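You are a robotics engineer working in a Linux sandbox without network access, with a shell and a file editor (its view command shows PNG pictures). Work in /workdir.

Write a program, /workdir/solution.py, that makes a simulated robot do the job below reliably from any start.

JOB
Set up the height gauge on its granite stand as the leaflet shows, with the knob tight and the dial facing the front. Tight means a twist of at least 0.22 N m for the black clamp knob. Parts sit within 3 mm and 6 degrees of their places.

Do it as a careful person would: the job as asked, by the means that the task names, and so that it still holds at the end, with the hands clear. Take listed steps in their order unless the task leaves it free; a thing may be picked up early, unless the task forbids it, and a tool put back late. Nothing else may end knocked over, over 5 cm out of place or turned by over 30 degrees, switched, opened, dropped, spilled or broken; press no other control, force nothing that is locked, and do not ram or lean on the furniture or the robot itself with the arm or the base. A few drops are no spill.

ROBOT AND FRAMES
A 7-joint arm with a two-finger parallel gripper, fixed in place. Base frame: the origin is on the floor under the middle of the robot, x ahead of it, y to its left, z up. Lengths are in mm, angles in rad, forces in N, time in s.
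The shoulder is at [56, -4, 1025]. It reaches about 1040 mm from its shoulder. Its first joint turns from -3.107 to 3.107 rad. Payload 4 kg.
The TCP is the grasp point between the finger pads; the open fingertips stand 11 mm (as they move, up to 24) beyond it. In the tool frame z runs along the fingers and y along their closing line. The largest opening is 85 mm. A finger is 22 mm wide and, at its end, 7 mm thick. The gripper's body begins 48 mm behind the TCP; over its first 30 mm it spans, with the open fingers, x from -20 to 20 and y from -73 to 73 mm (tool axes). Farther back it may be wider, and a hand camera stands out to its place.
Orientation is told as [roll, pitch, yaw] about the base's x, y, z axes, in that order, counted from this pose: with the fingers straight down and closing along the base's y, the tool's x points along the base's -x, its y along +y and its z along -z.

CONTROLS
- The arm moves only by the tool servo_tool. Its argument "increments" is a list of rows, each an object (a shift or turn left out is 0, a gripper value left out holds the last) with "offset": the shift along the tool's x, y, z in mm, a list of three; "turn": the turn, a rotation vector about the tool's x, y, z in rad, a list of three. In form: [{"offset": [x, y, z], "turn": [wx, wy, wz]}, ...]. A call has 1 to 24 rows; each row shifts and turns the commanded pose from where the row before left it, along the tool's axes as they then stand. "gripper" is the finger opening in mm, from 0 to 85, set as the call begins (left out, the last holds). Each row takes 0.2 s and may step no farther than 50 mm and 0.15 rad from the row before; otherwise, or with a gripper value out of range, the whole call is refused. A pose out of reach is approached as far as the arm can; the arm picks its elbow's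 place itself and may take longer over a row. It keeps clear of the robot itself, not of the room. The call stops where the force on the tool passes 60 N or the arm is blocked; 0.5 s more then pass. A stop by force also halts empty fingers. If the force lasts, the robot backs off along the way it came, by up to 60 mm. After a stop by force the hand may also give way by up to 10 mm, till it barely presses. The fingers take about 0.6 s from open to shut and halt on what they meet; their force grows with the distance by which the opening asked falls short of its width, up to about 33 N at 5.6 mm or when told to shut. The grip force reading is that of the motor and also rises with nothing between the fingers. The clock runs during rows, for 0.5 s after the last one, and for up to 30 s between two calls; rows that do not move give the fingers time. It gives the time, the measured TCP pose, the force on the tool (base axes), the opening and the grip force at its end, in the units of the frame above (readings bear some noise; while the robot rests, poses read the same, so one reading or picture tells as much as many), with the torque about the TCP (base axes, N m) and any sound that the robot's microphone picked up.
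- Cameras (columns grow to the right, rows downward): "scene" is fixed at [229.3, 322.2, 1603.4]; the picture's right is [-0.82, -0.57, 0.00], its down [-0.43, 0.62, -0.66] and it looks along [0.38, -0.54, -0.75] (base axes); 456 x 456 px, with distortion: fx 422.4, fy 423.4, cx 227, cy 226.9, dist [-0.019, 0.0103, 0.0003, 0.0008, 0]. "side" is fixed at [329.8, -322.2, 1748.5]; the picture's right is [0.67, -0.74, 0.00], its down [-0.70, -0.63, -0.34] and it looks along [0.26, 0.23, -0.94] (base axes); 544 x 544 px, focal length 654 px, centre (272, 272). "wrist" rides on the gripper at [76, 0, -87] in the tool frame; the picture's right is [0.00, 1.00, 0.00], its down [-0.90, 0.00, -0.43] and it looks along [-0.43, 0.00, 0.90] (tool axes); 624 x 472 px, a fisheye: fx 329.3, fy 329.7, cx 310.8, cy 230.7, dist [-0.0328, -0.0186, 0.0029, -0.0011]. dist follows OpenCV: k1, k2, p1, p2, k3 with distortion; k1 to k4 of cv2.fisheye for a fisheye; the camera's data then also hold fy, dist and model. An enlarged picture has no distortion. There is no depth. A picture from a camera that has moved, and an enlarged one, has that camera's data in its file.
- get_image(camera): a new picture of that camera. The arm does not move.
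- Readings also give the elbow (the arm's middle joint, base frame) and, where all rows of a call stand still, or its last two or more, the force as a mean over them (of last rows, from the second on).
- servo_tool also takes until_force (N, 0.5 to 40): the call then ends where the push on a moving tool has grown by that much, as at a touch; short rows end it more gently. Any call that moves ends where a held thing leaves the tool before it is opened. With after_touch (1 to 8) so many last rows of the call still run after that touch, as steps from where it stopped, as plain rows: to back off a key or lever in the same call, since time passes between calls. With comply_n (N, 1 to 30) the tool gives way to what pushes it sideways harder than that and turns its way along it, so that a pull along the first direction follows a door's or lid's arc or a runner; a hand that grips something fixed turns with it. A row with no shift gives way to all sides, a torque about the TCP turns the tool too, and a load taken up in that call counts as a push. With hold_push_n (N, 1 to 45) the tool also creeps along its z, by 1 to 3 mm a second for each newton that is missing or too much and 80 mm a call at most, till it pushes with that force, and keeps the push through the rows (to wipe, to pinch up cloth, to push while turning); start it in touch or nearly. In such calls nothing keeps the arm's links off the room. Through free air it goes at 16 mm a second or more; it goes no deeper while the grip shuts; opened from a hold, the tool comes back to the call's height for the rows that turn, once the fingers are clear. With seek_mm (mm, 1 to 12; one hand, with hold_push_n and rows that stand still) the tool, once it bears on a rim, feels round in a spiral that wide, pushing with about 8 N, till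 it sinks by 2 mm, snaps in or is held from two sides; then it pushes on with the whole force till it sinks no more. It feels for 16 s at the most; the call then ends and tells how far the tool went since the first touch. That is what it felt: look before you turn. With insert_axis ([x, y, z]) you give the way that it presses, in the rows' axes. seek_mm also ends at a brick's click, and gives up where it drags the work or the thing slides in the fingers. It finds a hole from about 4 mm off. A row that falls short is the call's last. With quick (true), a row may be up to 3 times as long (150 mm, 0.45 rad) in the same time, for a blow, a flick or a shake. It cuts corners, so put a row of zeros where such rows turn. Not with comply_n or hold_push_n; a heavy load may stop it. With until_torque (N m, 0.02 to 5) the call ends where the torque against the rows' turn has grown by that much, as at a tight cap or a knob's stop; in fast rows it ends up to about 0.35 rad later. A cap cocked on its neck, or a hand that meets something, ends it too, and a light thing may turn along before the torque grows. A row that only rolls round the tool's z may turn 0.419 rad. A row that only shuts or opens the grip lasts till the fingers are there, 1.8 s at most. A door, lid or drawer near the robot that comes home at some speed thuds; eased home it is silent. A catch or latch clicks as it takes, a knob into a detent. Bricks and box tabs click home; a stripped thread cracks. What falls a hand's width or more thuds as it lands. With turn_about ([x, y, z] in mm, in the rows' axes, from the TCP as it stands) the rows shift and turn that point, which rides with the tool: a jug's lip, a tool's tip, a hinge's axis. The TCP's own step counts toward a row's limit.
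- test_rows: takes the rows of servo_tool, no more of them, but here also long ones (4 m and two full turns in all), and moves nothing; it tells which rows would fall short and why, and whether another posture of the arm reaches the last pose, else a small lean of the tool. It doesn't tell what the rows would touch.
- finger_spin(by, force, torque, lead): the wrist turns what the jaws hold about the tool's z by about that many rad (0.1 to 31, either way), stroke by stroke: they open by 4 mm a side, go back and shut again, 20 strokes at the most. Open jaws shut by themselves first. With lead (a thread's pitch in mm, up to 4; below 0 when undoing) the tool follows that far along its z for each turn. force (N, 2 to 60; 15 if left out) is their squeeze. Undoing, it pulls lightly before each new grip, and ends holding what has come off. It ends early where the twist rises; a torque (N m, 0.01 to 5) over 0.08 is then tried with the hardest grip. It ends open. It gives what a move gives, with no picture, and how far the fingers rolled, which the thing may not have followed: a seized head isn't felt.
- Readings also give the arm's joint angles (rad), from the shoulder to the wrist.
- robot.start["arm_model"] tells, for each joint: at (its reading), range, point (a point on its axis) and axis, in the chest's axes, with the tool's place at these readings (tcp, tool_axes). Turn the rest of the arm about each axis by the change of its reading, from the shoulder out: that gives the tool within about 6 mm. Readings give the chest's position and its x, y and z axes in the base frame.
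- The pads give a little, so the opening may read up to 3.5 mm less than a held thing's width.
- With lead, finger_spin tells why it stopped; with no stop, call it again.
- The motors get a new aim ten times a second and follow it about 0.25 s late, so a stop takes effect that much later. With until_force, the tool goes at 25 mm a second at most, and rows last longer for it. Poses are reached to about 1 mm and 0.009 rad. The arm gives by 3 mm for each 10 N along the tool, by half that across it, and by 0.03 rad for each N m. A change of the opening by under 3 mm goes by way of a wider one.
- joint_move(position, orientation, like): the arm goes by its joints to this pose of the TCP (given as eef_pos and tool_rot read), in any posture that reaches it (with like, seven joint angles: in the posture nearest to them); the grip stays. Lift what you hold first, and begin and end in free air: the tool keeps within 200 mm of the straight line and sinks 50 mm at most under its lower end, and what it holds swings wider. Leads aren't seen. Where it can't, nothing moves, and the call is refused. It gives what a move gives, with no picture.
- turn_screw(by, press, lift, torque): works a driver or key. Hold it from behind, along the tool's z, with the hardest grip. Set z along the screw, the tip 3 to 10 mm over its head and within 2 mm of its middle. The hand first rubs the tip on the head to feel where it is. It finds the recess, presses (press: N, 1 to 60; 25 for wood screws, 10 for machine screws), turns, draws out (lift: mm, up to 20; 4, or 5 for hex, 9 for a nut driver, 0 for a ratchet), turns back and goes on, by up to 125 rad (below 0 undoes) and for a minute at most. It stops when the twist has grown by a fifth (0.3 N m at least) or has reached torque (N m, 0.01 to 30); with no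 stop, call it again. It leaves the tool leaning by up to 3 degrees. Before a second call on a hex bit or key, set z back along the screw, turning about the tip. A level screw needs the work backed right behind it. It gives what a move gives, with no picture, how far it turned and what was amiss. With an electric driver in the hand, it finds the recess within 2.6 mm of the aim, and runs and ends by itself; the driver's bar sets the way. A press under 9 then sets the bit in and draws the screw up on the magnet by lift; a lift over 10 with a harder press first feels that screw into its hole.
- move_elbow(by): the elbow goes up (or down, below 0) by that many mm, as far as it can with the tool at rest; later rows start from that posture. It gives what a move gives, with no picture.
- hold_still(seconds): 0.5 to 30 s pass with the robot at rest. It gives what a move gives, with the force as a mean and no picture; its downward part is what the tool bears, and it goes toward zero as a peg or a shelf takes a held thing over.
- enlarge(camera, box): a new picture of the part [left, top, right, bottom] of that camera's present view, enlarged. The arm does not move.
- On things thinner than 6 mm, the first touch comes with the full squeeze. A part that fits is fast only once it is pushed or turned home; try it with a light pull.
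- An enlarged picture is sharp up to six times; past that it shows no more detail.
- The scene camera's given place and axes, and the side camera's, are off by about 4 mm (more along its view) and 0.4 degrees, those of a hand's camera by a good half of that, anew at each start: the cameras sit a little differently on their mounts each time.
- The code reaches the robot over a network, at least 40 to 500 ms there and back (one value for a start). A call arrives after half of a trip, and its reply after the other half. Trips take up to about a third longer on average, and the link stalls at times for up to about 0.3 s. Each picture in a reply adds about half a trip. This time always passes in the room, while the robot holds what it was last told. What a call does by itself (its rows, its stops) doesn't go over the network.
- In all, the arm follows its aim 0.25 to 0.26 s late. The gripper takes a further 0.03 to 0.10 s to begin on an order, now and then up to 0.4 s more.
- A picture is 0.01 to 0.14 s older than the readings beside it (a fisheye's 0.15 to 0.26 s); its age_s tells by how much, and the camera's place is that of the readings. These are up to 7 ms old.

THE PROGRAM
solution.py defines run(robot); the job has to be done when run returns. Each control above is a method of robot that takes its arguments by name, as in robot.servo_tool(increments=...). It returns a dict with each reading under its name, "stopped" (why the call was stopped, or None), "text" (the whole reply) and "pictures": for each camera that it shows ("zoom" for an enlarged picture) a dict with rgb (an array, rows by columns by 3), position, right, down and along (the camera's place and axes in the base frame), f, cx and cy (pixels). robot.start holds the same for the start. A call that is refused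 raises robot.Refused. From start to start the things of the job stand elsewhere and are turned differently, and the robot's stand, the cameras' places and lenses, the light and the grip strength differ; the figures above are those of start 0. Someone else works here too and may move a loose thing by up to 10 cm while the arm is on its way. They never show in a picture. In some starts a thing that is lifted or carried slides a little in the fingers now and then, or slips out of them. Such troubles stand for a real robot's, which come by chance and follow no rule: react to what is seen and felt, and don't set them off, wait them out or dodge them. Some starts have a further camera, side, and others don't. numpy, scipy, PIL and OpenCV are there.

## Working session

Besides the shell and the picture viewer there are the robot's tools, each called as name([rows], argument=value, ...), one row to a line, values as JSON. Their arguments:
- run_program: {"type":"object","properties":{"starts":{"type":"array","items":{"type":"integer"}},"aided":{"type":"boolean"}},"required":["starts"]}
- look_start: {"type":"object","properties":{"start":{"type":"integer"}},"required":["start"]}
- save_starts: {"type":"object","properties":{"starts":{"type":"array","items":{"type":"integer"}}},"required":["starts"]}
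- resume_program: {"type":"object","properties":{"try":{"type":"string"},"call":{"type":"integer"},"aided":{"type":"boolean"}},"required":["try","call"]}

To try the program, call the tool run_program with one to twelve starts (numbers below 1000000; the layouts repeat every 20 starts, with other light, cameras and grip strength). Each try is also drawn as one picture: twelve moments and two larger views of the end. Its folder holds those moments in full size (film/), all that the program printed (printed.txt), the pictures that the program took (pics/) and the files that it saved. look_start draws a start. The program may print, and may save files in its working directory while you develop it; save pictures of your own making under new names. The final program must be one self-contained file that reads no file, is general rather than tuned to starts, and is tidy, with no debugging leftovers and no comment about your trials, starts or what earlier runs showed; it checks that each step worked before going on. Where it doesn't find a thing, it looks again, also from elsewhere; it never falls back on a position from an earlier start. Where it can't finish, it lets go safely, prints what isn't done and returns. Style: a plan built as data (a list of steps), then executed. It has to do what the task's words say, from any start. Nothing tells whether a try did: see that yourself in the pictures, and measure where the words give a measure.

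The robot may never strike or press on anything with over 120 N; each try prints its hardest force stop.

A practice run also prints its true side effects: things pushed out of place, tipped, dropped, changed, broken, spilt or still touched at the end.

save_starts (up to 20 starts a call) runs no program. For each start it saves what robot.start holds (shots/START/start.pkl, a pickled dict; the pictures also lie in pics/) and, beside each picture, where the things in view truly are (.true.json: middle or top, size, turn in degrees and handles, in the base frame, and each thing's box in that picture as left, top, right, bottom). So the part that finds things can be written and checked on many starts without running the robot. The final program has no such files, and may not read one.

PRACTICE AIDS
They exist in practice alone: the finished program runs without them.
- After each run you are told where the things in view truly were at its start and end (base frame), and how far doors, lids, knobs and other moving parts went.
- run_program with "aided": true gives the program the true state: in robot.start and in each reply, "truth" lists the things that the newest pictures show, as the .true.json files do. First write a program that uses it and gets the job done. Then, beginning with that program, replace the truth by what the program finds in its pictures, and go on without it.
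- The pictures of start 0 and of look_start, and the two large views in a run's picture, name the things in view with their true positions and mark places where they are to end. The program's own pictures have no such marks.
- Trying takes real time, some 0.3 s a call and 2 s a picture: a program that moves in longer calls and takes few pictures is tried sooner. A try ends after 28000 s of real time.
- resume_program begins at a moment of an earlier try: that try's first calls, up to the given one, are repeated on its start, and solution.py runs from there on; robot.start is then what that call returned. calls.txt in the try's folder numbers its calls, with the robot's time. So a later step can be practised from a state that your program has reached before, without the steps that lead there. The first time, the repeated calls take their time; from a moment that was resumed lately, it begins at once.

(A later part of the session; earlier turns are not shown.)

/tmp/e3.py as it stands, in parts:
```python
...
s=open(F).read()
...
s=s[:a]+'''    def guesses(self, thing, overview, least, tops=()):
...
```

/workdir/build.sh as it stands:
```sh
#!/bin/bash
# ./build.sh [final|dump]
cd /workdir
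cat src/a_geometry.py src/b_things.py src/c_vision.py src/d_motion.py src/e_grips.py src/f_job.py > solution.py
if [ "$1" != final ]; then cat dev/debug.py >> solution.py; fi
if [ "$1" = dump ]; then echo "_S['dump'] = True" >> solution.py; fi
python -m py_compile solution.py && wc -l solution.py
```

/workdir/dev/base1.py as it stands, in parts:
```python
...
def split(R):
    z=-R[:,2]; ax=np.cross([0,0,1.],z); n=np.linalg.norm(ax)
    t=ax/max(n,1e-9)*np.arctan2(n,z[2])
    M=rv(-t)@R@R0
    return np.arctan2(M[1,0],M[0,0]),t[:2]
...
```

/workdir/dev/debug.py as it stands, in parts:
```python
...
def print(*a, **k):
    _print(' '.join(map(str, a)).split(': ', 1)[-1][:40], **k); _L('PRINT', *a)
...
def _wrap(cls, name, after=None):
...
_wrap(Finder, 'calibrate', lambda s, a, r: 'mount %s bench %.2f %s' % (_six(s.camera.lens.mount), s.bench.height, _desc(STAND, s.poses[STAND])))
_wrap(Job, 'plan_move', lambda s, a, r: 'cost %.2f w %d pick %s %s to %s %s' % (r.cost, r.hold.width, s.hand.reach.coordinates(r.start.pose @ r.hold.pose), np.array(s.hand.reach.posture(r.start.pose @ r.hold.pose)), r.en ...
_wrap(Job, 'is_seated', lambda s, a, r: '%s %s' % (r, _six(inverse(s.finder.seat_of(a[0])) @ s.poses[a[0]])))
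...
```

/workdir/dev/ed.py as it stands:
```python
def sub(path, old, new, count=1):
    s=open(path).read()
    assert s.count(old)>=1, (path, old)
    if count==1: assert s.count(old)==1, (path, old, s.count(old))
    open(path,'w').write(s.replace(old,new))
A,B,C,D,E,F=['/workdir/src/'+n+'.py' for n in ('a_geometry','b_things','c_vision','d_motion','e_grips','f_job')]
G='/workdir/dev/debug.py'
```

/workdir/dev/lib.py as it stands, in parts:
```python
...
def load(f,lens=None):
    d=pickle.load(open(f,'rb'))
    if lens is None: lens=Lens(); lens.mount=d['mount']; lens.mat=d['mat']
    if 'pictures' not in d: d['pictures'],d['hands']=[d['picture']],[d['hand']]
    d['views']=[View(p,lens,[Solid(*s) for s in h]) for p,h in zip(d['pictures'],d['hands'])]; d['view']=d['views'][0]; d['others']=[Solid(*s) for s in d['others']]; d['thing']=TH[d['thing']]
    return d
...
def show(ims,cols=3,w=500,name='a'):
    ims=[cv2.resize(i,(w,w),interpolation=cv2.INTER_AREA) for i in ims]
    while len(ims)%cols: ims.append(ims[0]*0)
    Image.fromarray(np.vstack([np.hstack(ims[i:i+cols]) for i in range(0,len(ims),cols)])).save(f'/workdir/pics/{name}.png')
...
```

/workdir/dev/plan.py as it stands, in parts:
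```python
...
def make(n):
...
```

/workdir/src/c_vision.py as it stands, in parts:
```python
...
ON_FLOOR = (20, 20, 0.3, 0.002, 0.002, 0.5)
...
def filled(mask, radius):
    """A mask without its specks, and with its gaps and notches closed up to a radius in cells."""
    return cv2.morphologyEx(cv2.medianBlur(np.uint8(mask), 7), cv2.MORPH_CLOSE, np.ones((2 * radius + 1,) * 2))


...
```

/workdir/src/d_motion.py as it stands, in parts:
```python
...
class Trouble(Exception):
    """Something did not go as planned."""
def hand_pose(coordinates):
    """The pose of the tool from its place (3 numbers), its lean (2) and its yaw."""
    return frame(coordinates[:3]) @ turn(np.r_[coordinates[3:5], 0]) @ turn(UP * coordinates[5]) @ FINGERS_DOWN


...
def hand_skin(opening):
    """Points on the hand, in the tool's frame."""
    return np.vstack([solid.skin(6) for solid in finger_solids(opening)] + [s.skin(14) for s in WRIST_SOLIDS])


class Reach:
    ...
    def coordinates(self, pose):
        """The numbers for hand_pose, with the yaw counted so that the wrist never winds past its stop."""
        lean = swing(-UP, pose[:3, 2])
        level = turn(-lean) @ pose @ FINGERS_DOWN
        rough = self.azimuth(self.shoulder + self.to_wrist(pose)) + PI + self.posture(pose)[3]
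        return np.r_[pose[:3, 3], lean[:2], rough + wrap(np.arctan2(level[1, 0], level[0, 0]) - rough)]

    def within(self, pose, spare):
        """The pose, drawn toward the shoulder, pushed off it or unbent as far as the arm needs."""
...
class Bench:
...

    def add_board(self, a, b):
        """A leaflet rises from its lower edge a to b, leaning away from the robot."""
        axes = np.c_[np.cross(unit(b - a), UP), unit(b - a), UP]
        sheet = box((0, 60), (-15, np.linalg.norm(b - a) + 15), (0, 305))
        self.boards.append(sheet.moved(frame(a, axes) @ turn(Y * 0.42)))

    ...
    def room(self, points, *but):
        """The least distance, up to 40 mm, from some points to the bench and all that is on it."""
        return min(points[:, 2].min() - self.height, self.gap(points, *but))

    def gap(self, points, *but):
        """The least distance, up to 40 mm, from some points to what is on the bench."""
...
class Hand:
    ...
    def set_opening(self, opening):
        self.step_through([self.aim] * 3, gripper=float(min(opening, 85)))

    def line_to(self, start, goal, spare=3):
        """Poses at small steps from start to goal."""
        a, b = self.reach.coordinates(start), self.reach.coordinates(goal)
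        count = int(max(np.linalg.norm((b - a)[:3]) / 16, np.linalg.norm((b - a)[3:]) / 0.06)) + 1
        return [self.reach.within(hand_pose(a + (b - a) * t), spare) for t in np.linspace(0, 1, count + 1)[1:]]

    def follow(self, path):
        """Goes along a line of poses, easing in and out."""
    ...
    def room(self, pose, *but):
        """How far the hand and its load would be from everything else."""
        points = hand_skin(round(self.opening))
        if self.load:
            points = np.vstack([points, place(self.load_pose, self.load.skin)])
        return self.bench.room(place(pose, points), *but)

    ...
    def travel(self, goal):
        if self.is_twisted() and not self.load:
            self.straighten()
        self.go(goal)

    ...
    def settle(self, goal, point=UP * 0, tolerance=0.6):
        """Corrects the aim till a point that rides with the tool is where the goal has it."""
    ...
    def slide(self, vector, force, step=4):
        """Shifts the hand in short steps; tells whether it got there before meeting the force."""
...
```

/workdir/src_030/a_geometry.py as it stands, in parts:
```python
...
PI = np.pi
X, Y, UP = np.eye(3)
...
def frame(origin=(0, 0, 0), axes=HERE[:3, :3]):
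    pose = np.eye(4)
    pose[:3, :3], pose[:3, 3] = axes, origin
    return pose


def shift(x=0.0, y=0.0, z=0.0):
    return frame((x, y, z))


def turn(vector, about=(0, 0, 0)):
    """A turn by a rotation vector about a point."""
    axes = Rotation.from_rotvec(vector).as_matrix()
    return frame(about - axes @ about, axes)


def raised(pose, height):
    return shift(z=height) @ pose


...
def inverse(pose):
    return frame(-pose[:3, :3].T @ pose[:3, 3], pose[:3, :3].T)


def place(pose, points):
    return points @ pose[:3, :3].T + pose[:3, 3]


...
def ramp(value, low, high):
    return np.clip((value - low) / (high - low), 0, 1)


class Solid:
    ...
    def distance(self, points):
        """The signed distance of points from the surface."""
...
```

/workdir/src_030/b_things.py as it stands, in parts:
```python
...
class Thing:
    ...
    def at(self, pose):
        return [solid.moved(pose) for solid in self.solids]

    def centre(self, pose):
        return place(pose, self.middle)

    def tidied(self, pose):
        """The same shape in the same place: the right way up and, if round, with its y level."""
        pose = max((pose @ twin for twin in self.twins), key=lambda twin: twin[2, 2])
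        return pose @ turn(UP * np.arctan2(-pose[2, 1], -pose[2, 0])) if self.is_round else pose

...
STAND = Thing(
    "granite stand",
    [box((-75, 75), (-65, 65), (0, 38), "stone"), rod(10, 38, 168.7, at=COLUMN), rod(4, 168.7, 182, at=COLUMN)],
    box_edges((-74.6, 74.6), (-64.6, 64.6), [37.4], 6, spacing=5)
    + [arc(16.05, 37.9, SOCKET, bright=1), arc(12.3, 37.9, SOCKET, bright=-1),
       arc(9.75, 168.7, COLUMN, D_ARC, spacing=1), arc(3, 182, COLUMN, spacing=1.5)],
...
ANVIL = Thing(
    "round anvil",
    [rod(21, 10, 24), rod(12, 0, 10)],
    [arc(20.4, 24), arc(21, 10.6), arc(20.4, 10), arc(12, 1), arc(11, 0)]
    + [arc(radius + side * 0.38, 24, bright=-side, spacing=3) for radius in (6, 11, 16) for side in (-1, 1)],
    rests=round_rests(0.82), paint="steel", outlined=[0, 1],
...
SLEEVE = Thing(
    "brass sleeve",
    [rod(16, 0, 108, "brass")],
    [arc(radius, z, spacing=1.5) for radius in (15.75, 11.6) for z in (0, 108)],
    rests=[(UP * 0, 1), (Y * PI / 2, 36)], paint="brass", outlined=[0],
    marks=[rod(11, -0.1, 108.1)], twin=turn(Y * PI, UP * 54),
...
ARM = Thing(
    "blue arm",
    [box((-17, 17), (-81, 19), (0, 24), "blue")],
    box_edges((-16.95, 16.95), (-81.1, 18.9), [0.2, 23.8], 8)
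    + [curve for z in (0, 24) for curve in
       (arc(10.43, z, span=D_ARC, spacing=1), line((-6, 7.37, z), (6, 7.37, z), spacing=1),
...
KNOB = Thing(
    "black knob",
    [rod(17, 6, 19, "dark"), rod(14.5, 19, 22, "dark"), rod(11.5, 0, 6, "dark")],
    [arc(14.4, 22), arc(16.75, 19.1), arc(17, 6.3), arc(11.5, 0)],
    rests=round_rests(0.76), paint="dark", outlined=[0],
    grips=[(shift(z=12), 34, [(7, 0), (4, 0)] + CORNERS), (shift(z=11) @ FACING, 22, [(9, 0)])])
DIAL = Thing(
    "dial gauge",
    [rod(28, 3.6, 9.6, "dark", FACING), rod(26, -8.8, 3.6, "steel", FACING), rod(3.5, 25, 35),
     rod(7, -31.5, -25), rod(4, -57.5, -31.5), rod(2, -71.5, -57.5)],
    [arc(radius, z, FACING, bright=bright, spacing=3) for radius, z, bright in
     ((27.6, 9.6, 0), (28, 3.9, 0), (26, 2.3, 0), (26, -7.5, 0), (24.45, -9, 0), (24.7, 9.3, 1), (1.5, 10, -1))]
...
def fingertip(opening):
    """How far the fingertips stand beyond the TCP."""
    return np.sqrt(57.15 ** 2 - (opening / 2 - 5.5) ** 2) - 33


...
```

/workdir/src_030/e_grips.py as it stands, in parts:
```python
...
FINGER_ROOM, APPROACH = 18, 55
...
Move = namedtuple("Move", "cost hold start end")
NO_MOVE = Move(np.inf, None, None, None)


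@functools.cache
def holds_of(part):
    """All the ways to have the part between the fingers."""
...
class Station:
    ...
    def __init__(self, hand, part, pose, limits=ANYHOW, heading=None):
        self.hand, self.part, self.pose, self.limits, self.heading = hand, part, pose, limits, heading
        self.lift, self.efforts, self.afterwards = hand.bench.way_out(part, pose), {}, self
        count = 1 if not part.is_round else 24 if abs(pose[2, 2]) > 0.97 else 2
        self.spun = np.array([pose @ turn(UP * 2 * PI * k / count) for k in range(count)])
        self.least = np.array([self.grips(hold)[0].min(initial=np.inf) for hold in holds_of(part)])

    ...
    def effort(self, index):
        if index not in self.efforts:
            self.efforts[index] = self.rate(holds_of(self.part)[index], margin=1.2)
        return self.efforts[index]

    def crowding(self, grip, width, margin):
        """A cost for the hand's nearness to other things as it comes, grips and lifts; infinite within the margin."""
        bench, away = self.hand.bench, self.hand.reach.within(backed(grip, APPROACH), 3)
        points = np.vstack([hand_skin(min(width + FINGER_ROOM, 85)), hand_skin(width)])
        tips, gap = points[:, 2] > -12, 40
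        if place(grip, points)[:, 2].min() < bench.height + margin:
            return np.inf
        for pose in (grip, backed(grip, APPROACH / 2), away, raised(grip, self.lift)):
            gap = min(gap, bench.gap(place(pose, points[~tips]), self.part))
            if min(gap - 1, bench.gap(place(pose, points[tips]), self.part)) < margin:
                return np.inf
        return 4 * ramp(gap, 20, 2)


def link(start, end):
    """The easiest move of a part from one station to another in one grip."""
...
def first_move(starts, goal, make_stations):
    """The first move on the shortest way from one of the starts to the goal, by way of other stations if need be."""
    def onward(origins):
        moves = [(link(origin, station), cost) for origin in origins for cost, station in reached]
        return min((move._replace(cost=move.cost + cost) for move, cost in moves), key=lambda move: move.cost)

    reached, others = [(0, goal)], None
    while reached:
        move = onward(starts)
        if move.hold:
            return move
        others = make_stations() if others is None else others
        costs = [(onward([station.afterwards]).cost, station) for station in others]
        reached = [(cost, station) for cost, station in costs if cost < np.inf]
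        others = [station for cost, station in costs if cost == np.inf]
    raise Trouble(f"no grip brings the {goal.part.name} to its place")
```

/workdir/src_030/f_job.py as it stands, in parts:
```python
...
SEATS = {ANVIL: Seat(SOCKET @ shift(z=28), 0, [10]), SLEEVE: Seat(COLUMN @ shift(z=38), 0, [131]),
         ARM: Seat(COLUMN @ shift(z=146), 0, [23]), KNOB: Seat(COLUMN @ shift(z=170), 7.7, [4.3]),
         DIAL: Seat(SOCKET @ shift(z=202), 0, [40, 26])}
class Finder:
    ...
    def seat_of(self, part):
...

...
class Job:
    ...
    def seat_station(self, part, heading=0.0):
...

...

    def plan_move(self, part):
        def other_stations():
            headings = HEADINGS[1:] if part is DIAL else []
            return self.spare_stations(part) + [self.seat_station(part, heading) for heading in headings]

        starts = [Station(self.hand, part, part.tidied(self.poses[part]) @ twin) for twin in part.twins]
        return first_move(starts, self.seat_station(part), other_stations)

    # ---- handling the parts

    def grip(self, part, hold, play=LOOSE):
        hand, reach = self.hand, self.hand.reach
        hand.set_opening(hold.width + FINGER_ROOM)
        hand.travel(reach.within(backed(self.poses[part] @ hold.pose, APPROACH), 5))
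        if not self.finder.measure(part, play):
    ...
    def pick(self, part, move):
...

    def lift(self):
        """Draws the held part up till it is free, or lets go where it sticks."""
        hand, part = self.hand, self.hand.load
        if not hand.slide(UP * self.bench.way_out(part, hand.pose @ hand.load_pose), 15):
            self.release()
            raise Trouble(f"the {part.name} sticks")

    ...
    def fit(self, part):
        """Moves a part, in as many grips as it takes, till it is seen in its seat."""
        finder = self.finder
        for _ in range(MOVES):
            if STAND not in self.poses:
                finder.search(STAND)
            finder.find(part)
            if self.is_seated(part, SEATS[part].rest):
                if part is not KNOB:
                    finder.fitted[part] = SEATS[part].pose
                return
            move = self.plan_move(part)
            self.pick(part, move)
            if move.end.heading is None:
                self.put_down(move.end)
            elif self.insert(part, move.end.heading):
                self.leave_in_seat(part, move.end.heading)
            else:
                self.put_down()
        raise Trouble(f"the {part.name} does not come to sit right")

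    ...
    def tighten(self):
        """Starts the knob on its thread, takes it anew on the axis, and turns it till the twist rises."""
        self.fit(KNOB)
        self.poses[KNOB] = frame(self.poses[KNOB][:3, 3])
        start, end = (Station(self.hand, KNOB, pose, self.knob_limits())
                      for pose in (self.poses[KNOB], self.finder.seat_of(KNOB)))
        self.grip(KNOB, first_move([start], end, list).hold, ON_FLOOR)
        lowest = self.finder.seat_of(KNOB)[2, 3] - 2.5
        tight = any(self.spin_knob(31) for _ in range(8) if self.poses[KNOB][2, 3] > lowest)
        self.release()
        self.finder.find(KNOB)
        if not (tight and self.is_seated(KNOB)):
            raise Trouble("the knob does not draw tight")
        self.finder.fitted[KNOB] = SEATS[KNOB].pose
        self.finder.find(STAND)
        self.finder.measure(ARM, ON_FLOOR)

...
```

```bash
cd /workdir; cat src/a_geometry.py
```

```text
"""Sets up the height gauge on its granite stand, in the order of the leaflet.

The parts are found with the hand camera: coarsely by their colours, finely by
fitting their edges.  Grips and paths are chosen against a simple model of the
hand, the arm's reach and the things on the bench.  Lengths are in mm, angles
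in rad; a pose is a 4 x 4 matrix in the robot's base frame.
"""
import contextlib
import copy
import functools
import itertools
from collections import Counter, namedtuple

import cv2
import numpy as np
from scipy.optimize import least_squares
from scipy.spatial.transform import Rotation

PI = np.pi
X, Y, UP = np.eye(3)
HERE = np.eye(4)


# ---------------------------------------------------------------- geometry

def unit(v):
    return v / np.maximum(np.linalg.norm(v, axis=-1, keepdims=True), 1e-12)


def wrap(angle):
    return (angle + PI) % (2 * PI) - PI


def frame(origin=(0, 0, 0), axes=HERE[:3, :3]):
    pose = np.eye(4)
    pose[:3, :3], pose[:3, 3] = axes, origin
    return pose


def shift(x=0.0, y=0.0, z=0.0):
    return frame((x, y, z))


def turn(vector, about=(0, 0, 0)):
    """A turn by a rotation vector about a point."""
    axes = Rotation.from_rotvec(vector).as_matrix()
    return frame(about - axes @ about, axes)


def raised(pose, height):
    return shift(z=height) @ pose


def backed(pose, distance):
    return pose @ shift(z=-distance)


def inverse(pose):
    return frame(-pose[:3, :3].T @ pose[:3, 3], pose[:3, :3].T)


def place(pose, points):
    return points @ pose[:3, :3].T + pose[:3, 3]


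def rotation_vector(pose):
    return Rotation.from_matrix(pose[:3, :3]).as_rotvec()


def twist(six):
    """The pose made of a shift and a rotation vector."""
    return frame(six[:3]) @ turn(six[3:])


def apart(a, b):
    """The distance and the angle between two poses."""
    step = inverse(a) @ b
    return np.linalg.norm(step[:3, 3]), np.linalg.norm(rotation_vector(step))


def swing(a, b):
    """The shortest rotation vector that takes direction a to direction b."""
    axis = np.cross(a, b)
    return unit(axis) * np.arctan2(np.linalg.norm(axis), a @ b)


def ramp(value, low, high):
    return np.clip((value - low) / (high - low), 0, 1)


class Solid:
    """A box, or a cylinder along the z of its own frame."""

    def __init__(self, pose, half, is_round, paint=None):
        self.pose, self.half = pose, np.asarray(half, float)
        self.is_round, self.paint = is_round, paint

    def moved(self, pose):
        return Solid(pose @ self.pose, self.half, self.is_round, self.paint)

    def local(self, points):
        return (points - self.pose[:3, 3]) @ self.pose[:3, :3]

    def distance(self, points):
        """The signed distance of points from the surface."""
        p = self.local(points)
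        if self.is_round:
            over = np.c_[np.hypot(p[:, 0], p[:, 1]), np.abs(p[:, 2])] - self.half[1:]
        else:
            over = np.abs(p) - self.half
        return np.linalg.norm(np.maximum(over, 0), axis=1) + np.minimum(over.max(1), 0)

    def depth(self, eye, rays, shrink=0.0):
        """How far unit rays from the eye go till they meet it; infinite where they miss."""
        start, rays = self.local(eye), rays @ self.pose[:3, :3]
        rays = np.where(np.abs(rays) < 1e-9, 1e-9, rays)
        half = np.maximum(self.half - shrink, 1e-3)
        a, b = (-half - start) / rays, (half - start) / rays
        near, far = np.minimum(a, b).max(1), np.maximum(a, b).min(1)
        if self.is_round:
            square = (rays[:, :2] ** 2).sum(1)
            middle = -(rays[:, :2] @ start[:2]) / square
            chord = middle ** 2 - (start[:2] @ start[:2] - half[0] ** 2) / square
            root = np.sqrt(np.maximum(chord, 0))
            near = np.maximum(near, middle - root)
            far = np.where(chord > 0, np.minimum(far, middle + root), -np.inf)
        return np.where((near < far) & (near > 0), near, np.inf)

    def skin(self, spacing):
        """Points spread over the surface."""
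        ticks = [np.linspace(-h, h, int(np.ceil(2 * h / spacing)) + 1) for h in self.half]
        grid = np.stack(np.meshgrid(*ticks), -1).reshape(-1, 3)
        grid = grid[(np.abs(grid) > self.half - 1e-6).any(1)]
        if self.is_round:
            grid[:, :2] = unit(grid[:, :2]) * np.abs(grid[:, :2]).max(1, keepdims=True)
        return place(self.pose, grid)

    def outline(self, eye):
        """The two lines along which the eye sees a cylinder end."""
        across = self.local(eye) * [1, 1, 0]
        radius, length = self.half[1:]
        near = min(radius / max(np.linalg.norm(across), 1e-6), 0.99)
        curves = []
        for side in (-1, 1):
            foot = radius * (near * unit(across)
                             + side * np.sqrt(1 - near ** 2) * np.cross(UP, unit(across)))
            curves.append(line(foot - UP * length * 0.8, foot + UP * length * 0.8, self.pose, max(0.9, length / 22)))
        return curves


def box(xs, ys, zs, paint=None):
    spans = np.array([xs, ys, zs], float)
    return Solid(frame(spans.mean(1)), np.ptp(spans, axis=1) / 2, False, paint)


def rod(radius, z0, z1, paint=None, at=HERE):
    return Solid(at @ shift(z=(z0 + z1) / 2), (radius, radius, abs(z1 - z0) / 2), True, paint)


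def line(a, b, at=HERE, spacing=2.5):
    """A curve is an array of rows: point, tangent, and which side is the brighter (or 0)."""
    a, b = place(at, np.array([a, b], float))
    count = max(2, int(np.linalg.norm(b - a) / spacing))
    steps = (np.arange(count)[:, None] + 0.5) / count
    return np.c_[a + steps * (b - a), np.tile(unit(b - a), (count, 1)), np.zeros(count)]


def arc(radius, z, at=HERE, span=(0, 2 * PI), bright=0, spacing=2.0):
    """bright is 1 where the inside of the arc is the brighter side, -1 for the outside."""
    count = max(4, int(max(radius, 6) * (span[1] - span[0]) / spacing))
    angles = span[0] + (span[1] - span[0]) * (np.arange(count) + 0.5) / count
    out = np.c_[np.cos(angles), np.sin(angles), np.zeros(count)]
    return np.c_[place(at, radius * out + UP * z), np.cross(UP, out) @ at[:3, :3].T,
                 np.full(count, bright)]


def box_edges(xs, ys, zs, corner, spacing=2.5):
    """The level edges of a box whose upright edges are rounded."""
    curves = []
    for z in zs:
        curves += [line((xs[0] + corner, y, z), (xs[1] - corner, y, z), spacing=spacing) for y in ys]
        curves += [line((x, ys[0] + corner, z), (x, ys[1] - corner, z), spacing=spacing) for x in xs]
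    return curves
```

```bash
cd /workdir; cat dev/lib.py | head -30; cat > dev/t24.py <<'EOF'
exec(open('/workdir/dev/plan.py').read().split("if __name__")[0])
import sys
def scene(n, part):
    job=make(n)
    for p in SEATS:
        if p is part: break
        job.poses[p]=job.finder.seat_of(p)
    return job
def drop(job, part, rng, touch):
    b=job.bench; c=b.poses[STAND][:3,3]
    rests=part.rests[1:5] if part is DIAL else part.rests[1:] if part is SLEEVE else part.rests
    for _ in range(1000):
        rest,_n=rests[rng.integers(len(rests))]
        a=rng.uniform(0,2*PI); r=rng.uniform(60,230)
        pose=frame(c*[1,1,0]+[r*np.cos(a),r*np.sin(a),740])@turn(UP*rng.uniform(0,2*PI))@frame(-part.centre(rest)*[1,1,0])@rest
        if part is SLEEVE and touch and rng.random()<.7:
            st=b.poses[STAND]; yaw=np.arctan2(st[1,0],st[0,0])+rng.integers(4)*PI/2+rng.normal(0,.08)
            pose=frame(part.centre(pose)*[1,1,0]+UP*740)@turn(UP*yaw)@frame(-part.centre(rest)*[1,1,0])@rest
        g=b.gap(place(pose,part.skin),part)
        if g<.5: continue
        if touch:
            a=rng.uniform(0,2*PI); d=np.array([np.cos(a),np.sin(a),0])
            if part is SLEEVE: d=np.cross(UP,pose[:3,2])*rng.choice([-1,1])
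            stop=rng.choice([0.7,0.7,5,12])
            for k in range(150):
                if b.gap(place(pose,part.skin),part)<stop+.7: break
                pose=frame(d)@pose
            else: continue
        if np.hypot(*part.centre(pose)[:2])<330: continue
        return pose
if __name__=='__main__':
    part=dict(sleeve=SLEEVE,anvil=ANVIL,arm=ARM,knob=KNOB,dial=DIAL)[sys.argv[1]]
    rng=np.random.default_rng(1); fails=[]; tot=Counter()
    for n in range(20):
        for touch in (0,1,1):
            job=scene(n,part); pose=drop(job,part,rng,touch); job.poses[part]=pose; tot[touch]+=1
            try: job.plan_move(part)
            except Trouble: 
                fails.append((n,touch,pose)); b=job.bench; sk=place(pose,part.skin)
                print(n,touch,np.round(place(inverse(b.poses[STAND]),part.centre(pose))),'gap %.0f board %.0f tilt %.0f r %.0f'%(b.gap(sk,part),b.boards[0].distance(sk).min(),np.degrees(np.arccos(pose[2,2])),np.hypot(*part.centre(pose)[:2])),flush=True)
    print(part.name,tot,Counter(f[1] for f in fails))
    pickle.dump(fails,open(f'/workdir/dev/nogrip_{sys.argv[1]}.pkl','wb'))
EOF
(timeout 570 python dev/t24.py sleeve > /tmp/s.txt 2>&1 &  timeout 570 python dev/t24.py anvil > /tmp/a.txt 2>&1; wait); cat /tmp/s.txt /tmp/a.txt
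```

```text
import pickle,sys,time,glob
exec(''.join(open(f'/workdir/src/{n}.py').read() for n in ('a_geometry','b_things','c_vision','d_motion','e_grips','f_job')))
from PIL import Image
np.set_printoptions(suppress=True,linewidth=200,precision=2)
TH={t.name:t for t in (STAND,ANVIL,ARM,KNOB,DIAL,SLEEVE,HOLDER,TILE)}
def load(f,lens=None):
    d=pickle.load(open(f,'rb'))
    if lens is None: lens=Lens(); lens.mount=d['mount']; lens.mat=d['mat']
    if 'pictures' not in d: d['pictures'],d['hands']=[d['picture']],[d['hand']]
    d['views']=[View(p,lens,[Solid(*s) for s in h]) for p,h in zip(d['pictures'],d['hands'])]; d['view']=d['views'][0]; d['others']=[Solid(*s) for s in d['others']]; d['thing']=TH[d['thing']]
    return d
def six(p): return '%s %s'%(p[:3,3],1000*rotation_vector(p))
def draw(view,thing,pose,others=(),im=None):
    im=np.array(view.picture['rgb']).copy() if im is None else im
    pts,n,g,seen=edge_gaps(view,thing,pose,1.2,others)
    for p,ok in zip(view.project(pts),seen&(np.abs(g)<.45)): cv2.circle(im,(int(p[0]*16),int(p[1]*16)),18,(0,255,0) if ok else (255,0,0),-1,cv2.LINE_AA,4)
    return im
def show(ims,cols=3,w=500,name='a'):
    ims=[cv2.resize(i,(w,w),interpolation=cv2.INTER_AREA) for i in ims]
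    while len(ims)%cols: ims.append(ims[0]*0)
    Image.fromarray(np.vstack([np.hstack(ims[i:i+cols]) for i in range(0,len(ims),cols)])).save(f'/workdir/pics/{name}.png')
import json
def pic(f):
    p=json.load(open(f[:-4]+'.json')); p['rgb']=np.array(Image.open(f).convert('RGB')); return p
0 1 [28. 97. 16.] gap 12 board 300 tilt 90 r 561
0 1 [-186. -164.   16.] gap 5 board 5 tilt 90 r 889
1 1 [ -21. -147.   16.] gap 1 board 319 tilt 90 r 407
2 1 [ 26. 205.  16.] gap 12 board 12 tilt 90 r 735
4 1 [-143.  226.   16.] gap 6 board 6 tilt 90 r 866
5 1 [109. 222.  16.] gap 1 board 1 tilt 90 r 865
6 1 [-107.  -30.   16.] gap 6 board 163 tilt 90 r 719
6 1 [146. 143.  16.] gap 12 board 131 tilt 90 r 815
8 1 [ 32. -96.  16.] gap 13 board 101 tilt 90 r 740
9 1 [-229.  177.   16.] gap 12 board 12 tilt 90 r 870
10 1 [-35. -84.  16.] gap 1 board 124 tilt 90 r 747
10 1 [-90. -81.  16.] gap 1 board 107 tilt 90 r 802
13 1 [  -5. -211.   16.] gap 1 board 1 tilt 90 r 917
13 1 [ 95. -25.  16.] gap 1 board 151 tilt 90 r 725
14 0 [ -8. 127.  16.] gap 29 board 91 tilt 90 r 838
14 1 [ 97. -24.  16.] gap 1 board 227 tilt 90 r 667
14 1 [ 87. 106.  16.] gap 1 board 100 tilt 90 r 797
17 1 [-30. -85.  16.] gap 1 board 282 tilt 90 r 546
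18 1 [-21.  86.  16.] gap 1 board 111 tilt 90 r 702
18 1 [111. 228.  16.] gap 5 board 5 tilt 90 r 815
19 1 [-95.   2.  16.] gap 1 board 147 tilt 90 r 617
19 1 [151.  55.  16.] gap 1 board 190 tilt 90 r 654
brass sleeve Counter({1: 40, 0: 20}) Counter({1: 21, 0: 1})
0 1 [-12.  89.  21.] gap 0 board 290 tilt 90 r 585
5 1 [132.  54.  17.] gap 1 board 170 tilt 47 r 704
6 1 [-15.  84.  17.] gap 1 board 124 tilt 47 r 789
9 0 [105. -18.  21.] gap 8 board 229 tilt 90 r 655
9 1 [-63.  90.  17.] gap 1 board 120 tilt 47 r 756
```

```bash
cd /workdir; cmp solution.py dev/final_030.py && echo same; cat /tmp/a.txt; pgrep -af t24
```

```text
same
0 1 [-12.  89.  21.] gap 0 board 290 tilt 90 r 585
5 1 [132.  54.  17.] gap 1 board 170 tilt 47 r 704
6 1 [-15.  84.  17.] gap 1 board 124 tilt 47 r 789
9 0 [105. -18.  21.] gap 8 board 229 tilt 90 r 655
9 1 [-63.  90.  17.] gap 1 board 120 tilt 47 r 756
```

```bash
cd /workdir
grep -n "def filled" -A12 src/c_vision.py; grep -n "class Overview" -A62 src/c_vision.py; grep -n "def plane_grid" -A8 src/c_vision.py
```

```text
360:def filled(mask, radius):
361-    """A mask without its specks, and with its gaps and notches closed up to a radius in cells."""
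362-    return cv2.morphologyEx(cv2.medianBlur(np.uint8(mask), 7), cv2.MORPH_CLOSE, np.ones((2 * radius + 1,) * 2))
363-
364-
365-class Overview:
366-    """A whole picture, laid flat on the bench."""
367-
368-    PITCH = 3.0
369-
370-    def __init__(self, view, bench):
371-        self.view = view
372-        self.grid = plane_grid(np.array([600.0, 0, bench]), X, Y, 660, self.PITCH)[:, 90:-90]
365:class Overview:
366-    """A whole picture, laid flat on the bench."""
367-
368-    PITCH = 3.0
369-
370-    def __init__(self, view, bench):
371-        self.view = view
372-        self.grid = plane_grid(np.array([600.0, 0, bench]), X, Y, 660, self.PITCH)[:, 90:-90]
373-        if view.lens.mat is None:
374-            view.lens.mat = self.mat_colour()
375-        self.paints, self.shown = view.paints(self.grid, 1.0)
376-        self.boards = self.find_boards()
377-        self.mat = self.shown & (self.paints["mat"] > 0.5)
378-
379-    def mat_colour(self):
380-        middle = self.grid[120:-120, 70:-90]
381-        shown = self.view.shows(middle.reshape(-1, 3))
382-        return np.median(np.log(self.view.sample(self.view.rgb, middle).reshape(-1, 3)[shown] + 6), 0)
383-
384-    def find_boards(self):
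385-        """The lower edges of the leaflets that stand at the back, each as its two ends."""
386-        paper = cv2.morphologyEx(np.uint8(self.paints["paper"] > 0.5), cv2.MORPH_CLOSE, np.ones((3, 3)))
387-        count, labels = cv2.connectedComponents(paper)
388-        boards = []
389-        for label in range(1, count):
390-            rows = np.flatnonzero((labels == label).any(1))
391-            foot = self.grid[rows, (labels == label)[rows].argmax(1)]
392-            if len(rows) * self.PITCH < 150 or np.median(foot[:, 0]) < 550:
393-                continue
394-            ends = foot[np.array(list(itertools.combinations(range(0, len(foot), 6), 2)))]
395-            normals = np.cross(unit(ends[:, 1] - ends[:, 0]), UP)
396-            on_line = np.abs(((foot - ends[:, :1]) * normals[:, None]).sum(2)) < self.PITCH
397-            edge = foot[on_line[(on_line.sum(1) * (normals[:, 0] > 0.8)).argmax()]]
398-            if len(edge) * self.PITCH > 120:
399-                slope = np.polyfit(edge[:, 1], edge[:, 0], 1)
400-                boards.append(np.array([[np.polyval(slope, y), y, edge[0, 2]] for y in edge[[0, -1], 1]]))
401-        return boards
402-
403-    def spots(self, thing, known, count=5):
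404-        """Places on the bench, off the known solids, where a patch of the thing's paint and size stands out."""
405-        size = min(np.ptp(thing.skin, axis=0)[:2].mean(), 100) / self.PITCH
406-        free = in_sight(self.grid.reshape(-1, 3), self.view.eye, known, -4).reshape(self.shown.shape)
407-        paint = self.paints[thing.paint] * self.shown * free * filled(self.mat, int(size + 8))
408-        score = cv2.GaussianBlur(paint, (0, 0), size / 4) - 0.7 * cv2.GaussianBlur(paint, (0, 0), size / 1.5)
409-        score *= unit(self.view.eye - self.grid)[..., 2] > 0.75
410-        spots = []
411-        while len(spots) < count and score.max() > 0.08:
412-            spots.append(self.grid[np.unravel_index(score.argmax(), score.shape)])
413-            score[np.linalg.norm(self.grid - spots[-1], axis=2) < max(35, thing.radius * 0.7)] = 0
414-        return spots
415-
97:def plane_grid(centre, u, v, reach, pitch):
98-    ticks = np.arange(-int(reach / pitch), int(reach / pitch) + 1) * pitch
99-    return centre + ticks[None, :, None] * u + ticks[:, None, None] * v
100-
101-
102-class Window:
103-    """The surroundings of a spot in one view, on a grid that faces the camera, to slide stencils of a thing over."""
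104-
105-    def __init__(self, view, thing, spot, coarse):
```

```bash
cd /workdir; cat > /tmp/e1.py <<'EOF'
exec(open('/workdir/dev/ed.py').read())
sub(D, '''    def add_board(self, a, b):''', '''    def is_on_mat(self, point):
        return filled(self.mat, 20).flat[np.linalg.norm(self.grid - point, axis=2).argmin()] > 0

    def add_board(self, a, b):''')
sub(E, '''        others = [station for cost, station in costs if cost == np.inf]
    raise Trouble(f"no grip brings the {goal.part.name} to its place")
''', '''        others = [station for cost, station in costs if cost == np.inf]
    return NO_MOVE


def pushes(hand, part, pose):
    """The ways to push a part along the mat, square to one of its sides."""
    bench, skin, centre = hand.bench, place(pose, part.skin), part.centre(pose)
    closest, level = min(bench.gap(skin, part), 3) - 1.5, min(pose[:3, :3].T, key=lambda axis: abs(axis[2]))
    for heading in np.arctan2(level[1], level[0]) + np.arange(24) * PI / 12:
        lane = shift(*centre[:2], bench.height) @ turn(UP * heading)  # its x points along the push
        local, way, costs = place(inverse(lane), skin), lane[:3, 0], []
        back = local[np.abs(local[:, 1]) < 4, 0].min()
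        if back > local[:, 0].min() + 1:
            continue
        for length in itertools.count(PUSH_STEP, PUSH_STEP):
            gap = bench.gap(skin + way * length, part)
            if length > LONGEST_PUSH or gap < closest or not bench.is_on_mat(centre + way * length):
                break
            if length % (3 * PUSH_STEP) == 0:
                cost, start = pusher(hand, part, lane @ shift(x=back), local[:, 2].max(), length)
                if cost < np.inf:
                    yield Push(cost + length / 50 + 3 * ramp(gap, 35, 0), start, way, length)


def pusher(hand, part, lane, top, length):
    """The easiest pose, with its cost, from which the shut fingers can push a part that begins at a lane's origin."""
    bench, fingers, options = hand.bench, hand_skin(0), []
    for side, ahead, yaw, aside in itertools.product(PUSH_LEANS, PUSH_LEANS, np.arange(4) * PI / 2, (0, -6, 6)):
        pose = hand_pose(np.array([0, aside, 0, side, ahead, yaw])) @ shift(z=-fingertip(0))
        points = place(pose, fingers)
        points[:, 2] += (rise := 4 - points[:, 2].min())
        start = lane @ shift(x=-STANDOFF - points[points[:, 2] < top, 0].max(), z=rise) @ pose
        strain = max(hand.reach.strain(frame(lane[:3, 0] * gone) @ start) for gone in (0, STANDOFF + length))
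        options.append((strain + 4 * np.hypot(side, ahead) + abs(aside) / 4 + abs(np.sin(yaw - PI / 2)), start))
    for cost, start in sorted(options, key=lambda option: option[0]):
        shifts = [lane[:3, 0] * gone for gone in np.linspace(0, STANDOFF + length, 10)] + [UP * 20, UP * APPROACH]
        if cost < np.inf and all(bench.gap(place(start, fingers) + step, part) > 2.5 for step in shifts):
            return cost, start
    return np.inf, None
''')
sub(E, '''local, way, costs = place(inverse(lane), skin), lane[:3, 0], []''', '''local, way = place(inverse(lane), skin), lane[:3, 0]''')
sub(E, '''NO_MOVE = Move(np.inf, None, None, None)
''', '''NO_MOVE = Move(np.inf, None, None, None)

STANDOFF, PUSH_STEP, LONGEST_PUSH, PUSH_LEANS = 8, 15, 135, (0, -0.25, 0.25, -0.55, 0.55)
Push = namedtuple("Push", "cost start way length")  # start: the hand, STANDOFF behind the part
''')
sub(F, '''    def plan_move(self, part):''', '''    def plan_move(self, part, pose):''')
sub(F, '''part.tidied(self.poses[part]) @ twin''', '''part.tidied(pose) @ twin''')
sub(F, '''        return first_move(starts, self.seat_station(part), other_stations)
''', '''        return first_move(starts, self.seat_station(part), other_stations)

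    def plan_push(self, part, pose):
        for push in sorted(pushes(self.hand, part, pose), key=lambda push: push.cost)[:8]:
            if self.plan_move(part, frame(push.way * push.length) @ pose).hold:
                return push
        raise Trouble(f"no grip brings the {part.name} to its place")
''')
sub(F, '''    def lift(self):
''', '''    def push_free(self, part):
        """Pushes a part that lies too close to something for any grip to where there is room."""
        hand, pose = self.hand, part.tidied(self.poses[part])
        push = self.plan_push(part, pose)
        near = hand.reach.within(raised(push.start, APPROACH), 5)
        hand.travel(near)
        hand.set_opening(0)
        hand.settle(near, tolerance=1.5)
        if not hand.slide(push.start[:3, 3] - near[:3, 3], 6):
            raise Trouble(f"the fingers met something on the way to the {part.name}")
        hand.slide(push.way * (STANDOFF + push.length), 10)
        gone = (hand.pose - push.start)[:3, 3] @ push.way - STANDOFF
        self.poses[part] = frame(push.way * max(gone, 0)) @ pose
        hand.slide(push.way * -STANDOFF, 6)
        hand.follow(hand.line_to(hand.aim, raised(hand.aim, APPROACH)))
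        hand.set_opening(50)

    def lift(self):
''')
sub(F, '''            move = self.plan_move(part)
            self.pick(part, move)
''', '''            move = self.plan_move(part, self.poses[part])
            if not move.hold:
                self.push_free(part)
                continue
            self.pick(part, move)
''')
sub(F, '''        self.grip(KNOB, first_move([start], end, list).hold, ON_FLOOR)
''', '''        hold = link(start, end).hold
        if not hold:
            raise Trouble("the hand has no room to turn the knob")
        self.grip(KNOB, hold, ON_FLOOR)
''')
sub('/workdir/dev/plan.py','job.plan_move(part)','job.plan_move(part,job.poses[part])')
sub('/workdir/dev/t24.py','try: job.plan_move(part)\n','try:\n                if not job.plan_move(part,pose).hold: raise Trouble()\n')
sub(G,"_wrap(Job, 'plan_move', lambda s, a, r: 'cost","_wrap(Job, 'push_free'); _wrap(Job, 'plan_push', lambda s, a, r: 'cost %.1f %s way %s %d' % (r.cost, s.hand.reach.coordinates(r.start), r.way, r.length))\n_wrap(Job, 'plan_move', lambda s, a, r: 'NO MOVE' if not r.hold else 'cost")
EOF
python /tmp/e1.py; cat > dev/t25.py <<'EOF'
exec(open('/workdir/dev/t24.py').read().split("if __name__=='__main__':\n    part")[0])
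part=dict(sleeve=SLEEVE,anvil=ANVIL,arm=ARM,knob=KNOB,dial=DIAL)[sys.argv[1]]
F=pickle.load(open(f'/workdir/dev/nogrip_{sys.argv[1]}.pkl','rb'))
for i,(n,touch,pose) in list(enumerate(F))[int(sys.argv[2])::int(sys.argv[3])]:
    job=scene(n,part); job.poses[part]=pose=part.tidied(pose); b=job.bench; t=time.time()
    P=list(pushes(job.hand,part,pose)); t1=time.time()-t
    try: p=job.plan_push(part,pose); r='cost %.1f len %d lean %.2f along %.2f'%(p.cost,p.length,np.arccos(-p.start[2,2].clip(-1,1)),abs(p.way@pose[:3,2]))
    except Trouble: r='FAIL'
    print(i,n,np.round(place(inverse(b.poses[STAND]),part.centre(pose))),'r %.0f'%np.hypot(*part.centre(pose)[:2]),len(P),'pushes',r,'%.0f+%.0fs'%(t1,time.time()-t-t1),flush=True)
EOF
(timeout 560 python dev/t25.py sleeve 0 2 > /tmp/s.txt 2>&1 &  timeout 560 python dev/t25.py sleeve 1 2 > /tmp/a.txt 2>&1; wait); cat /tmp/s.txt /tmp/a.txt
```

```text
0 0 [28. 97. 16.] r 561 9 pushes cost 3.2 len 45 lean 0.25 along 0.97 4+12s
2 1 [ -21. -147.   16.] r 407 0 pushes FAIL 3+3s
4 4 [-143.  226.   16.] r 866 5 pushes FAIL 2+79s
6 6 [-107.  -30.   16.] r 719 13 pushes cost 2.7 len 90 lean 0.00 along 1.00 3+12s
8 8 [ 32. -96.  16.] r 740 10 pushes cost 2.7 len 45 lean 0.00 along 1.00 3+16s
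10 10 [-35. -84.  16.] r 747 5 pushes cost 5.0 len 45 lean 0.25 along 1.00 3+15s
12 13 [  -5. -211.   16.] r 917 6 pushes FAIL 2+68s
14 14 [ -8. 127.  16.] r 838 5 pushes FAIL 7+51s
16 14 [ 87. 106.  16.] r 797 2 pushes cost 9.4 len 45 lean 0.55 along 0.97 3+23s
18 18 [-21.  86.  16.] r 702 6 pushes cost 4.9 len 45 lean 0.35 along 1.00 4+16s
20 19 [-95.   2.  16.] r 617 9 pushes cost 4.8 len 45 lean 0.25 along 1.00 5+20s
1 0 [-186. -164.   16.] r 889 8 pushes cost 6.2 len 45 lean 0.60 along 1.00 2+28s
3 2 [ 26. 205.  16.] r 735 13 pushes cost 4.6 len 90 lean 0.25 along 0.97 3+56s
5 5 [109. 222.  16.] r 865 7 pushes FAIL 2+102s
7 6 [146. 143.  16.] r 815 2 pushes cost 4.8 len 45 lean 0.35 along 0.97 5+15s
9 9 [-229.  177.   16.] r 870 6 pushes cost 5.1 len 90 lean 0.55 along 0.00 1+34s
11 10 [-90. -81.  16.] r 802 5 pushes FAIL 8+70s
13 13 [ 95. -25.  16.] r 725 6 pushes cost 4.8 len 45 lean 0.25 along 1.00 3+14s
15 14 [ 97. -24.  16.] r 667 1 pushes FAIL 3+13s
17 17 [-30. -85.  16.] r 546 0 pushes FAIL 4+4s
19 18 [111. 228.  16.] r 815 9 pushes cost 5.5 len 90 lean 0.25 along 0.97 3+110s
21 19 [151.  55.  16.] r 654 0 pushes FAIL 3+3s
```

```bash
cd /workdir; cat > dev/t26.py <<'EOF'
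exec(open('/workdir/dev/t24.py').read().split("if __name__=='__main__':\n    part")[0])
part=dict(sleeve=SLEEVE,anvil=ANVIL,arm=ARM,knob=KNOB,dial=DIAL)[sys.argv[1]]
F=pickle.load(open(f'/workdir/dev/nogrip_{sys.argv[1]}.pkl','rb')); ims=[]
for i in map(int,sys.argv[2:]):
    n,touch,pose=F[i]; job=scene(n,part); job.poses[part]=pose; b=job.bench; im=np.full((600,600,3),255,np.uint8); c=part.centre(pose)
    px=lambda p:np.c_[300-(p[:,1]-c[1])*1.2,300-(p[:,0]-c[0])*1.2].astype(np.int32)
    for th,p in b.poses.items():
        for s in th.at(p): cv2.polylines(im,[cv2.convexHull(px(s.skin(3)))],True,(255,0,0) if th is part else (0,0,0),2)
    for s in b.boards: cv2.polylines(im,[cv2.convexHull(px(s.skin(20)))],True,(0,0,255),2)
    cv2.putText(im,'%d L%d r%.0f'%(i,n,np.hypot(*c[:2])),(5,30),0,1,(0,0,0),2); ims.append(im)
show(ims,5,280)
EOF
python dev/t26.py sleeve 2 4 5 11 12 14 15 17 21
```

```text
(no output)
```

View /workdir/pics/a.png

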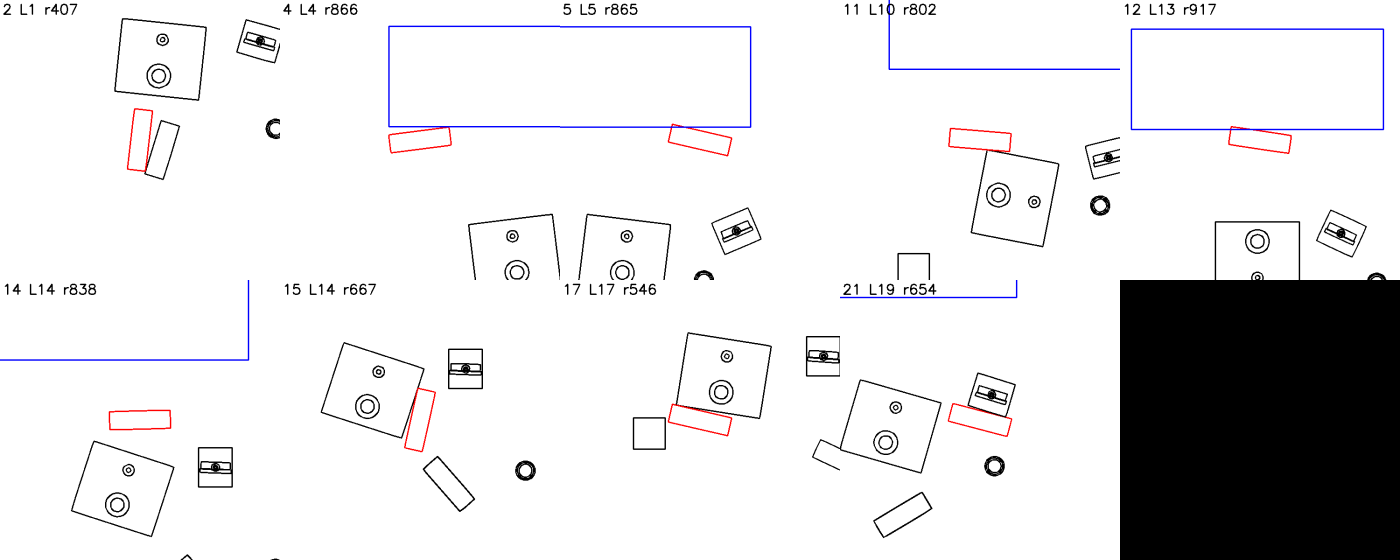

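```bash
cd /workdir; cat > /tmp/e2.py <<'EOF'
exec(open('/workdir/dev/ed.py').read())
s=open(E).read()
a=s.index('def pushes('); b=s.index('def pusher(')
s=s[:a]+'''def pushes(hand, part, pose):
    """The ways to push a part along the mat; a long part is pushed square to an end or a side."""
    bench, skin, centre = hand.bench, place(pose, part.skin), part.centre(pose)
    closest, level = min(bench.gap(skin, part), 3) - 1.5, min(pose[:3, :3].T, key=lambda axis: abs(axis[2]))
    for heading in np.arange(0, 2 * PI, PI / 2 if part.radius > 40 else PI / 8):
        lane = shift(*centre[:2], bench.height) @ turn(UP * (heading + np.arctan2(level[1], level[0])))
        local, way = place(inverse(lane), skin), lane[:3, 0]
        lane = lane @ shift(x=local[np.abs(local[:, 1]) < 11, 0].min())
        for length in PUSH_LENGTHS:
            gap = bench.gap(skin + way * length, part)
            if gap < closest or not bench.is_on_mat(centre + way * length):
                break
            cost, start = pusher(hand, part, lane, local[:, 2].max(), length)
            if start is None:
                break
            yield Push(cost + abs(length - 70) / 50 + 3 * ramp(gap, 35, 0), start, way, length)


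'''+s[b:]
open(E,'w').write(s)
sub(E,'''STANDOFF, PUSH_STEP, LONGEST_PUSH, PUSH_LEANS = 8, 15, 135, (0, -0.25, 0.25, -0.55, 0.55)''','''STANDOFF, PUSH_LENGTHS, PUSH_LEANS = 5, range(20, 141, 24), (0, -0.25, 0.25, -0.55, 0.55)''')
sub(E,'''    """The easiest pose, with its cost, from which the shut fingers can push a part that begins at a lane's origin."""
''','''    """The cost and the pose of the easiest start for the shut fingers, to push a part along the x of a lane.
    The part begins at the lane's origin and reaches up to top."""
''')
sub(E,'''        count = 1 if not part.is_round else 24 if abs(pose[2, 2]) > 0.97 else 2
''','''        count = 24 if part.is_round else 1
''')
sub(E,'''    def crowding(self''','''    def has_grip(self):
        return any(self.effort(index)[0] < np.inf for index in np.argsort(self.least))

    def crowding(self''')
sub(E,'''    while reached:
''','''    while reached and any(start.has_grip() for start in starts):
''')
sub(F,'''key=lambda push: push.cost)[:8]:''','''key=lambda push: push.cost):''')
EOF
python /tmp/e2.py;  (timeout 560 python dev/t25.py sleeve 0 2 > /tmp/s.txt 2>&1 &  timeout 560 python dev/t25.py sleeve 1 2 > /tmp/a.txt 2>&1; wait); cat /tmp/s.txt /tmp/a.txt
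```

```text
0 0 [28. 97. 16.] r 561 12 pushes cost 2.9 len 68 lean 0.25 along 1.00 3+5s
2 1 [ -21. -147.   16.] r 407 1 pushes cost 4.7 len 20 lean 0.25 along 1.00 1+15s
4 4 [-143.  226.   16.] r 866 6 pushes cost 4.1 len 68 lean 0.55 along 1.00 1+13s
6 6 [-107.  -30.   16.] r 719 12 pushes cost 1.2 len 116 lean 0.00 along 1.00 2+2s
8 8 [ 32. -96.  16.] r 740 11 pushes cost 1.5 len 140 lean 0.00 along 1.00 2+3s
10 10 [-35. -84.  16.] r 747 11 pushes cost 4.3 len 116 lean 0.35 along 1.00 2+2s
12 13 [  -5. -211.   16.] r 917 6 pushes FAIL 1+2s
14 14 [ -8. 127.  16.] r 838 9 pushes cost 2.5 len 20 lean 0.35 along 1.00 3+4s
16 14 [ 87. 106.  16.] r 797 3 pushes FAIL 2+4s
18 18 [-21.  86.  16.] r 702 6 pushes cost 3.9 len 68 lean 0.35 along 1.00 1+2s
20 19 [-95.   2.  16.] r 617 12 pushes cost 3.8 len 68 lean 0.25 along 1.00 2+14s
1 0 [-186. -164.   16.] r 889 4 pushes cost 5.8 len 68 lean 0.78 along 1.00 1+3s
3 2 [ 26. 205.  16.] r 735 12 pushes cost 2.9 len 68 lean 0.25 along 1.00 2+2s
5 5 [109. 222.  16.] r 865 6 pushes cost 4.3 len 92 lean 0.60 along 1.00 1+1s
7 6 [146. 143.  16.] r 815 2 pushes cost 4.5 len 20 lean 0.35 along 1.00 2+14s
9 9 [-229.  177.   16.] r 870 10 pushes cost 2.6 len 68 lean 0.60 along 1.00 1+1s
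11 10 [-90. -81.  16.] r 802 7 pushes cost 3.2 len 68 lean 0.35 along 0.00 3+14s
13 13 [ 95. -25.  16.] r 725 7 pushes cost 3.5 len 116 lean 0.35 along 1.00 1+1s
15 14 [ 97. -24.  16.] r 667 0 pushes FAIL 1+1s
17 17 [-30. -85.  16.] r 546 0 pushes FAIL 1+1s
19 18 [111. 228.  16.] r 815 6 pushes cost 3.5 len 116 lean 0.25 along 1.00 1+1s
21 19 [151.  55.  16.] r 654 1 pushes cost 5.0 len 20 lean 0.25 along 1.00 1+3s
```

```bash
cd /workdir; ./build.sh
```

```text
2115 solution.py
```

run_program(starts=[222], aided=true)

```text
start 222: the program ran to its end; ended at 751 s after 293 calls; force stops 0; side effects: none; picture: runs/032_start222/film.png
truly, at the start (base frame, mm): granite gauge stand middle [530.0, 30.0, 831.0], turned -90.0 degrees; round anvil middle [387.0, 28.0, 752.0], turned -117.0 degrees; brass height sleeve middle [634.0, 8.0, 794.0], turned 59.0 degrees; blue gauge arm middle [371.0, -84.0, 752.0], turned 166.0 degrees; dial gauge middle [620.0, -167.0, 801.0], turned -98.0 degrees; black clamp knob middle [501.0, -162.0, 751.0], turned -36.0 degrees; anvil holder middle [420.0, 190.0, 747.0], turned -90.0 degrees; leaflet middle [788.0, 7.0, 873.0], turned -85.0 degrees
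truly, at the end (base frame, mm): granite gauge stand middle [530.0, 30.0, 831.0], turned -90.0 degrees; round anvil middle [500.0, 31.0, 780.0], turned 1.0 degrees; brass height sleeve middle [565.0, 31.0, 832.0], turned 38.0 degrees; blue gauge arm middle [534.0, 30.0, 898.0], turned -90.0 degrees; dial gauge middle [500.0, 31.0, 923.0], turned -90.0 degrees; black clamp knob middle [565.0, 30.0, 921.0], turned -30.0 degrees; anvil holder middle [420.0, 190.0, 747.0], turned -90.0 degrees; gauge holder middle [621.0, -167.0, 764.0], turned -98.0 degrees
the round anvil slipped out of the finge
the blue arm slipped out of the fingers
The height gauge is set up.
```

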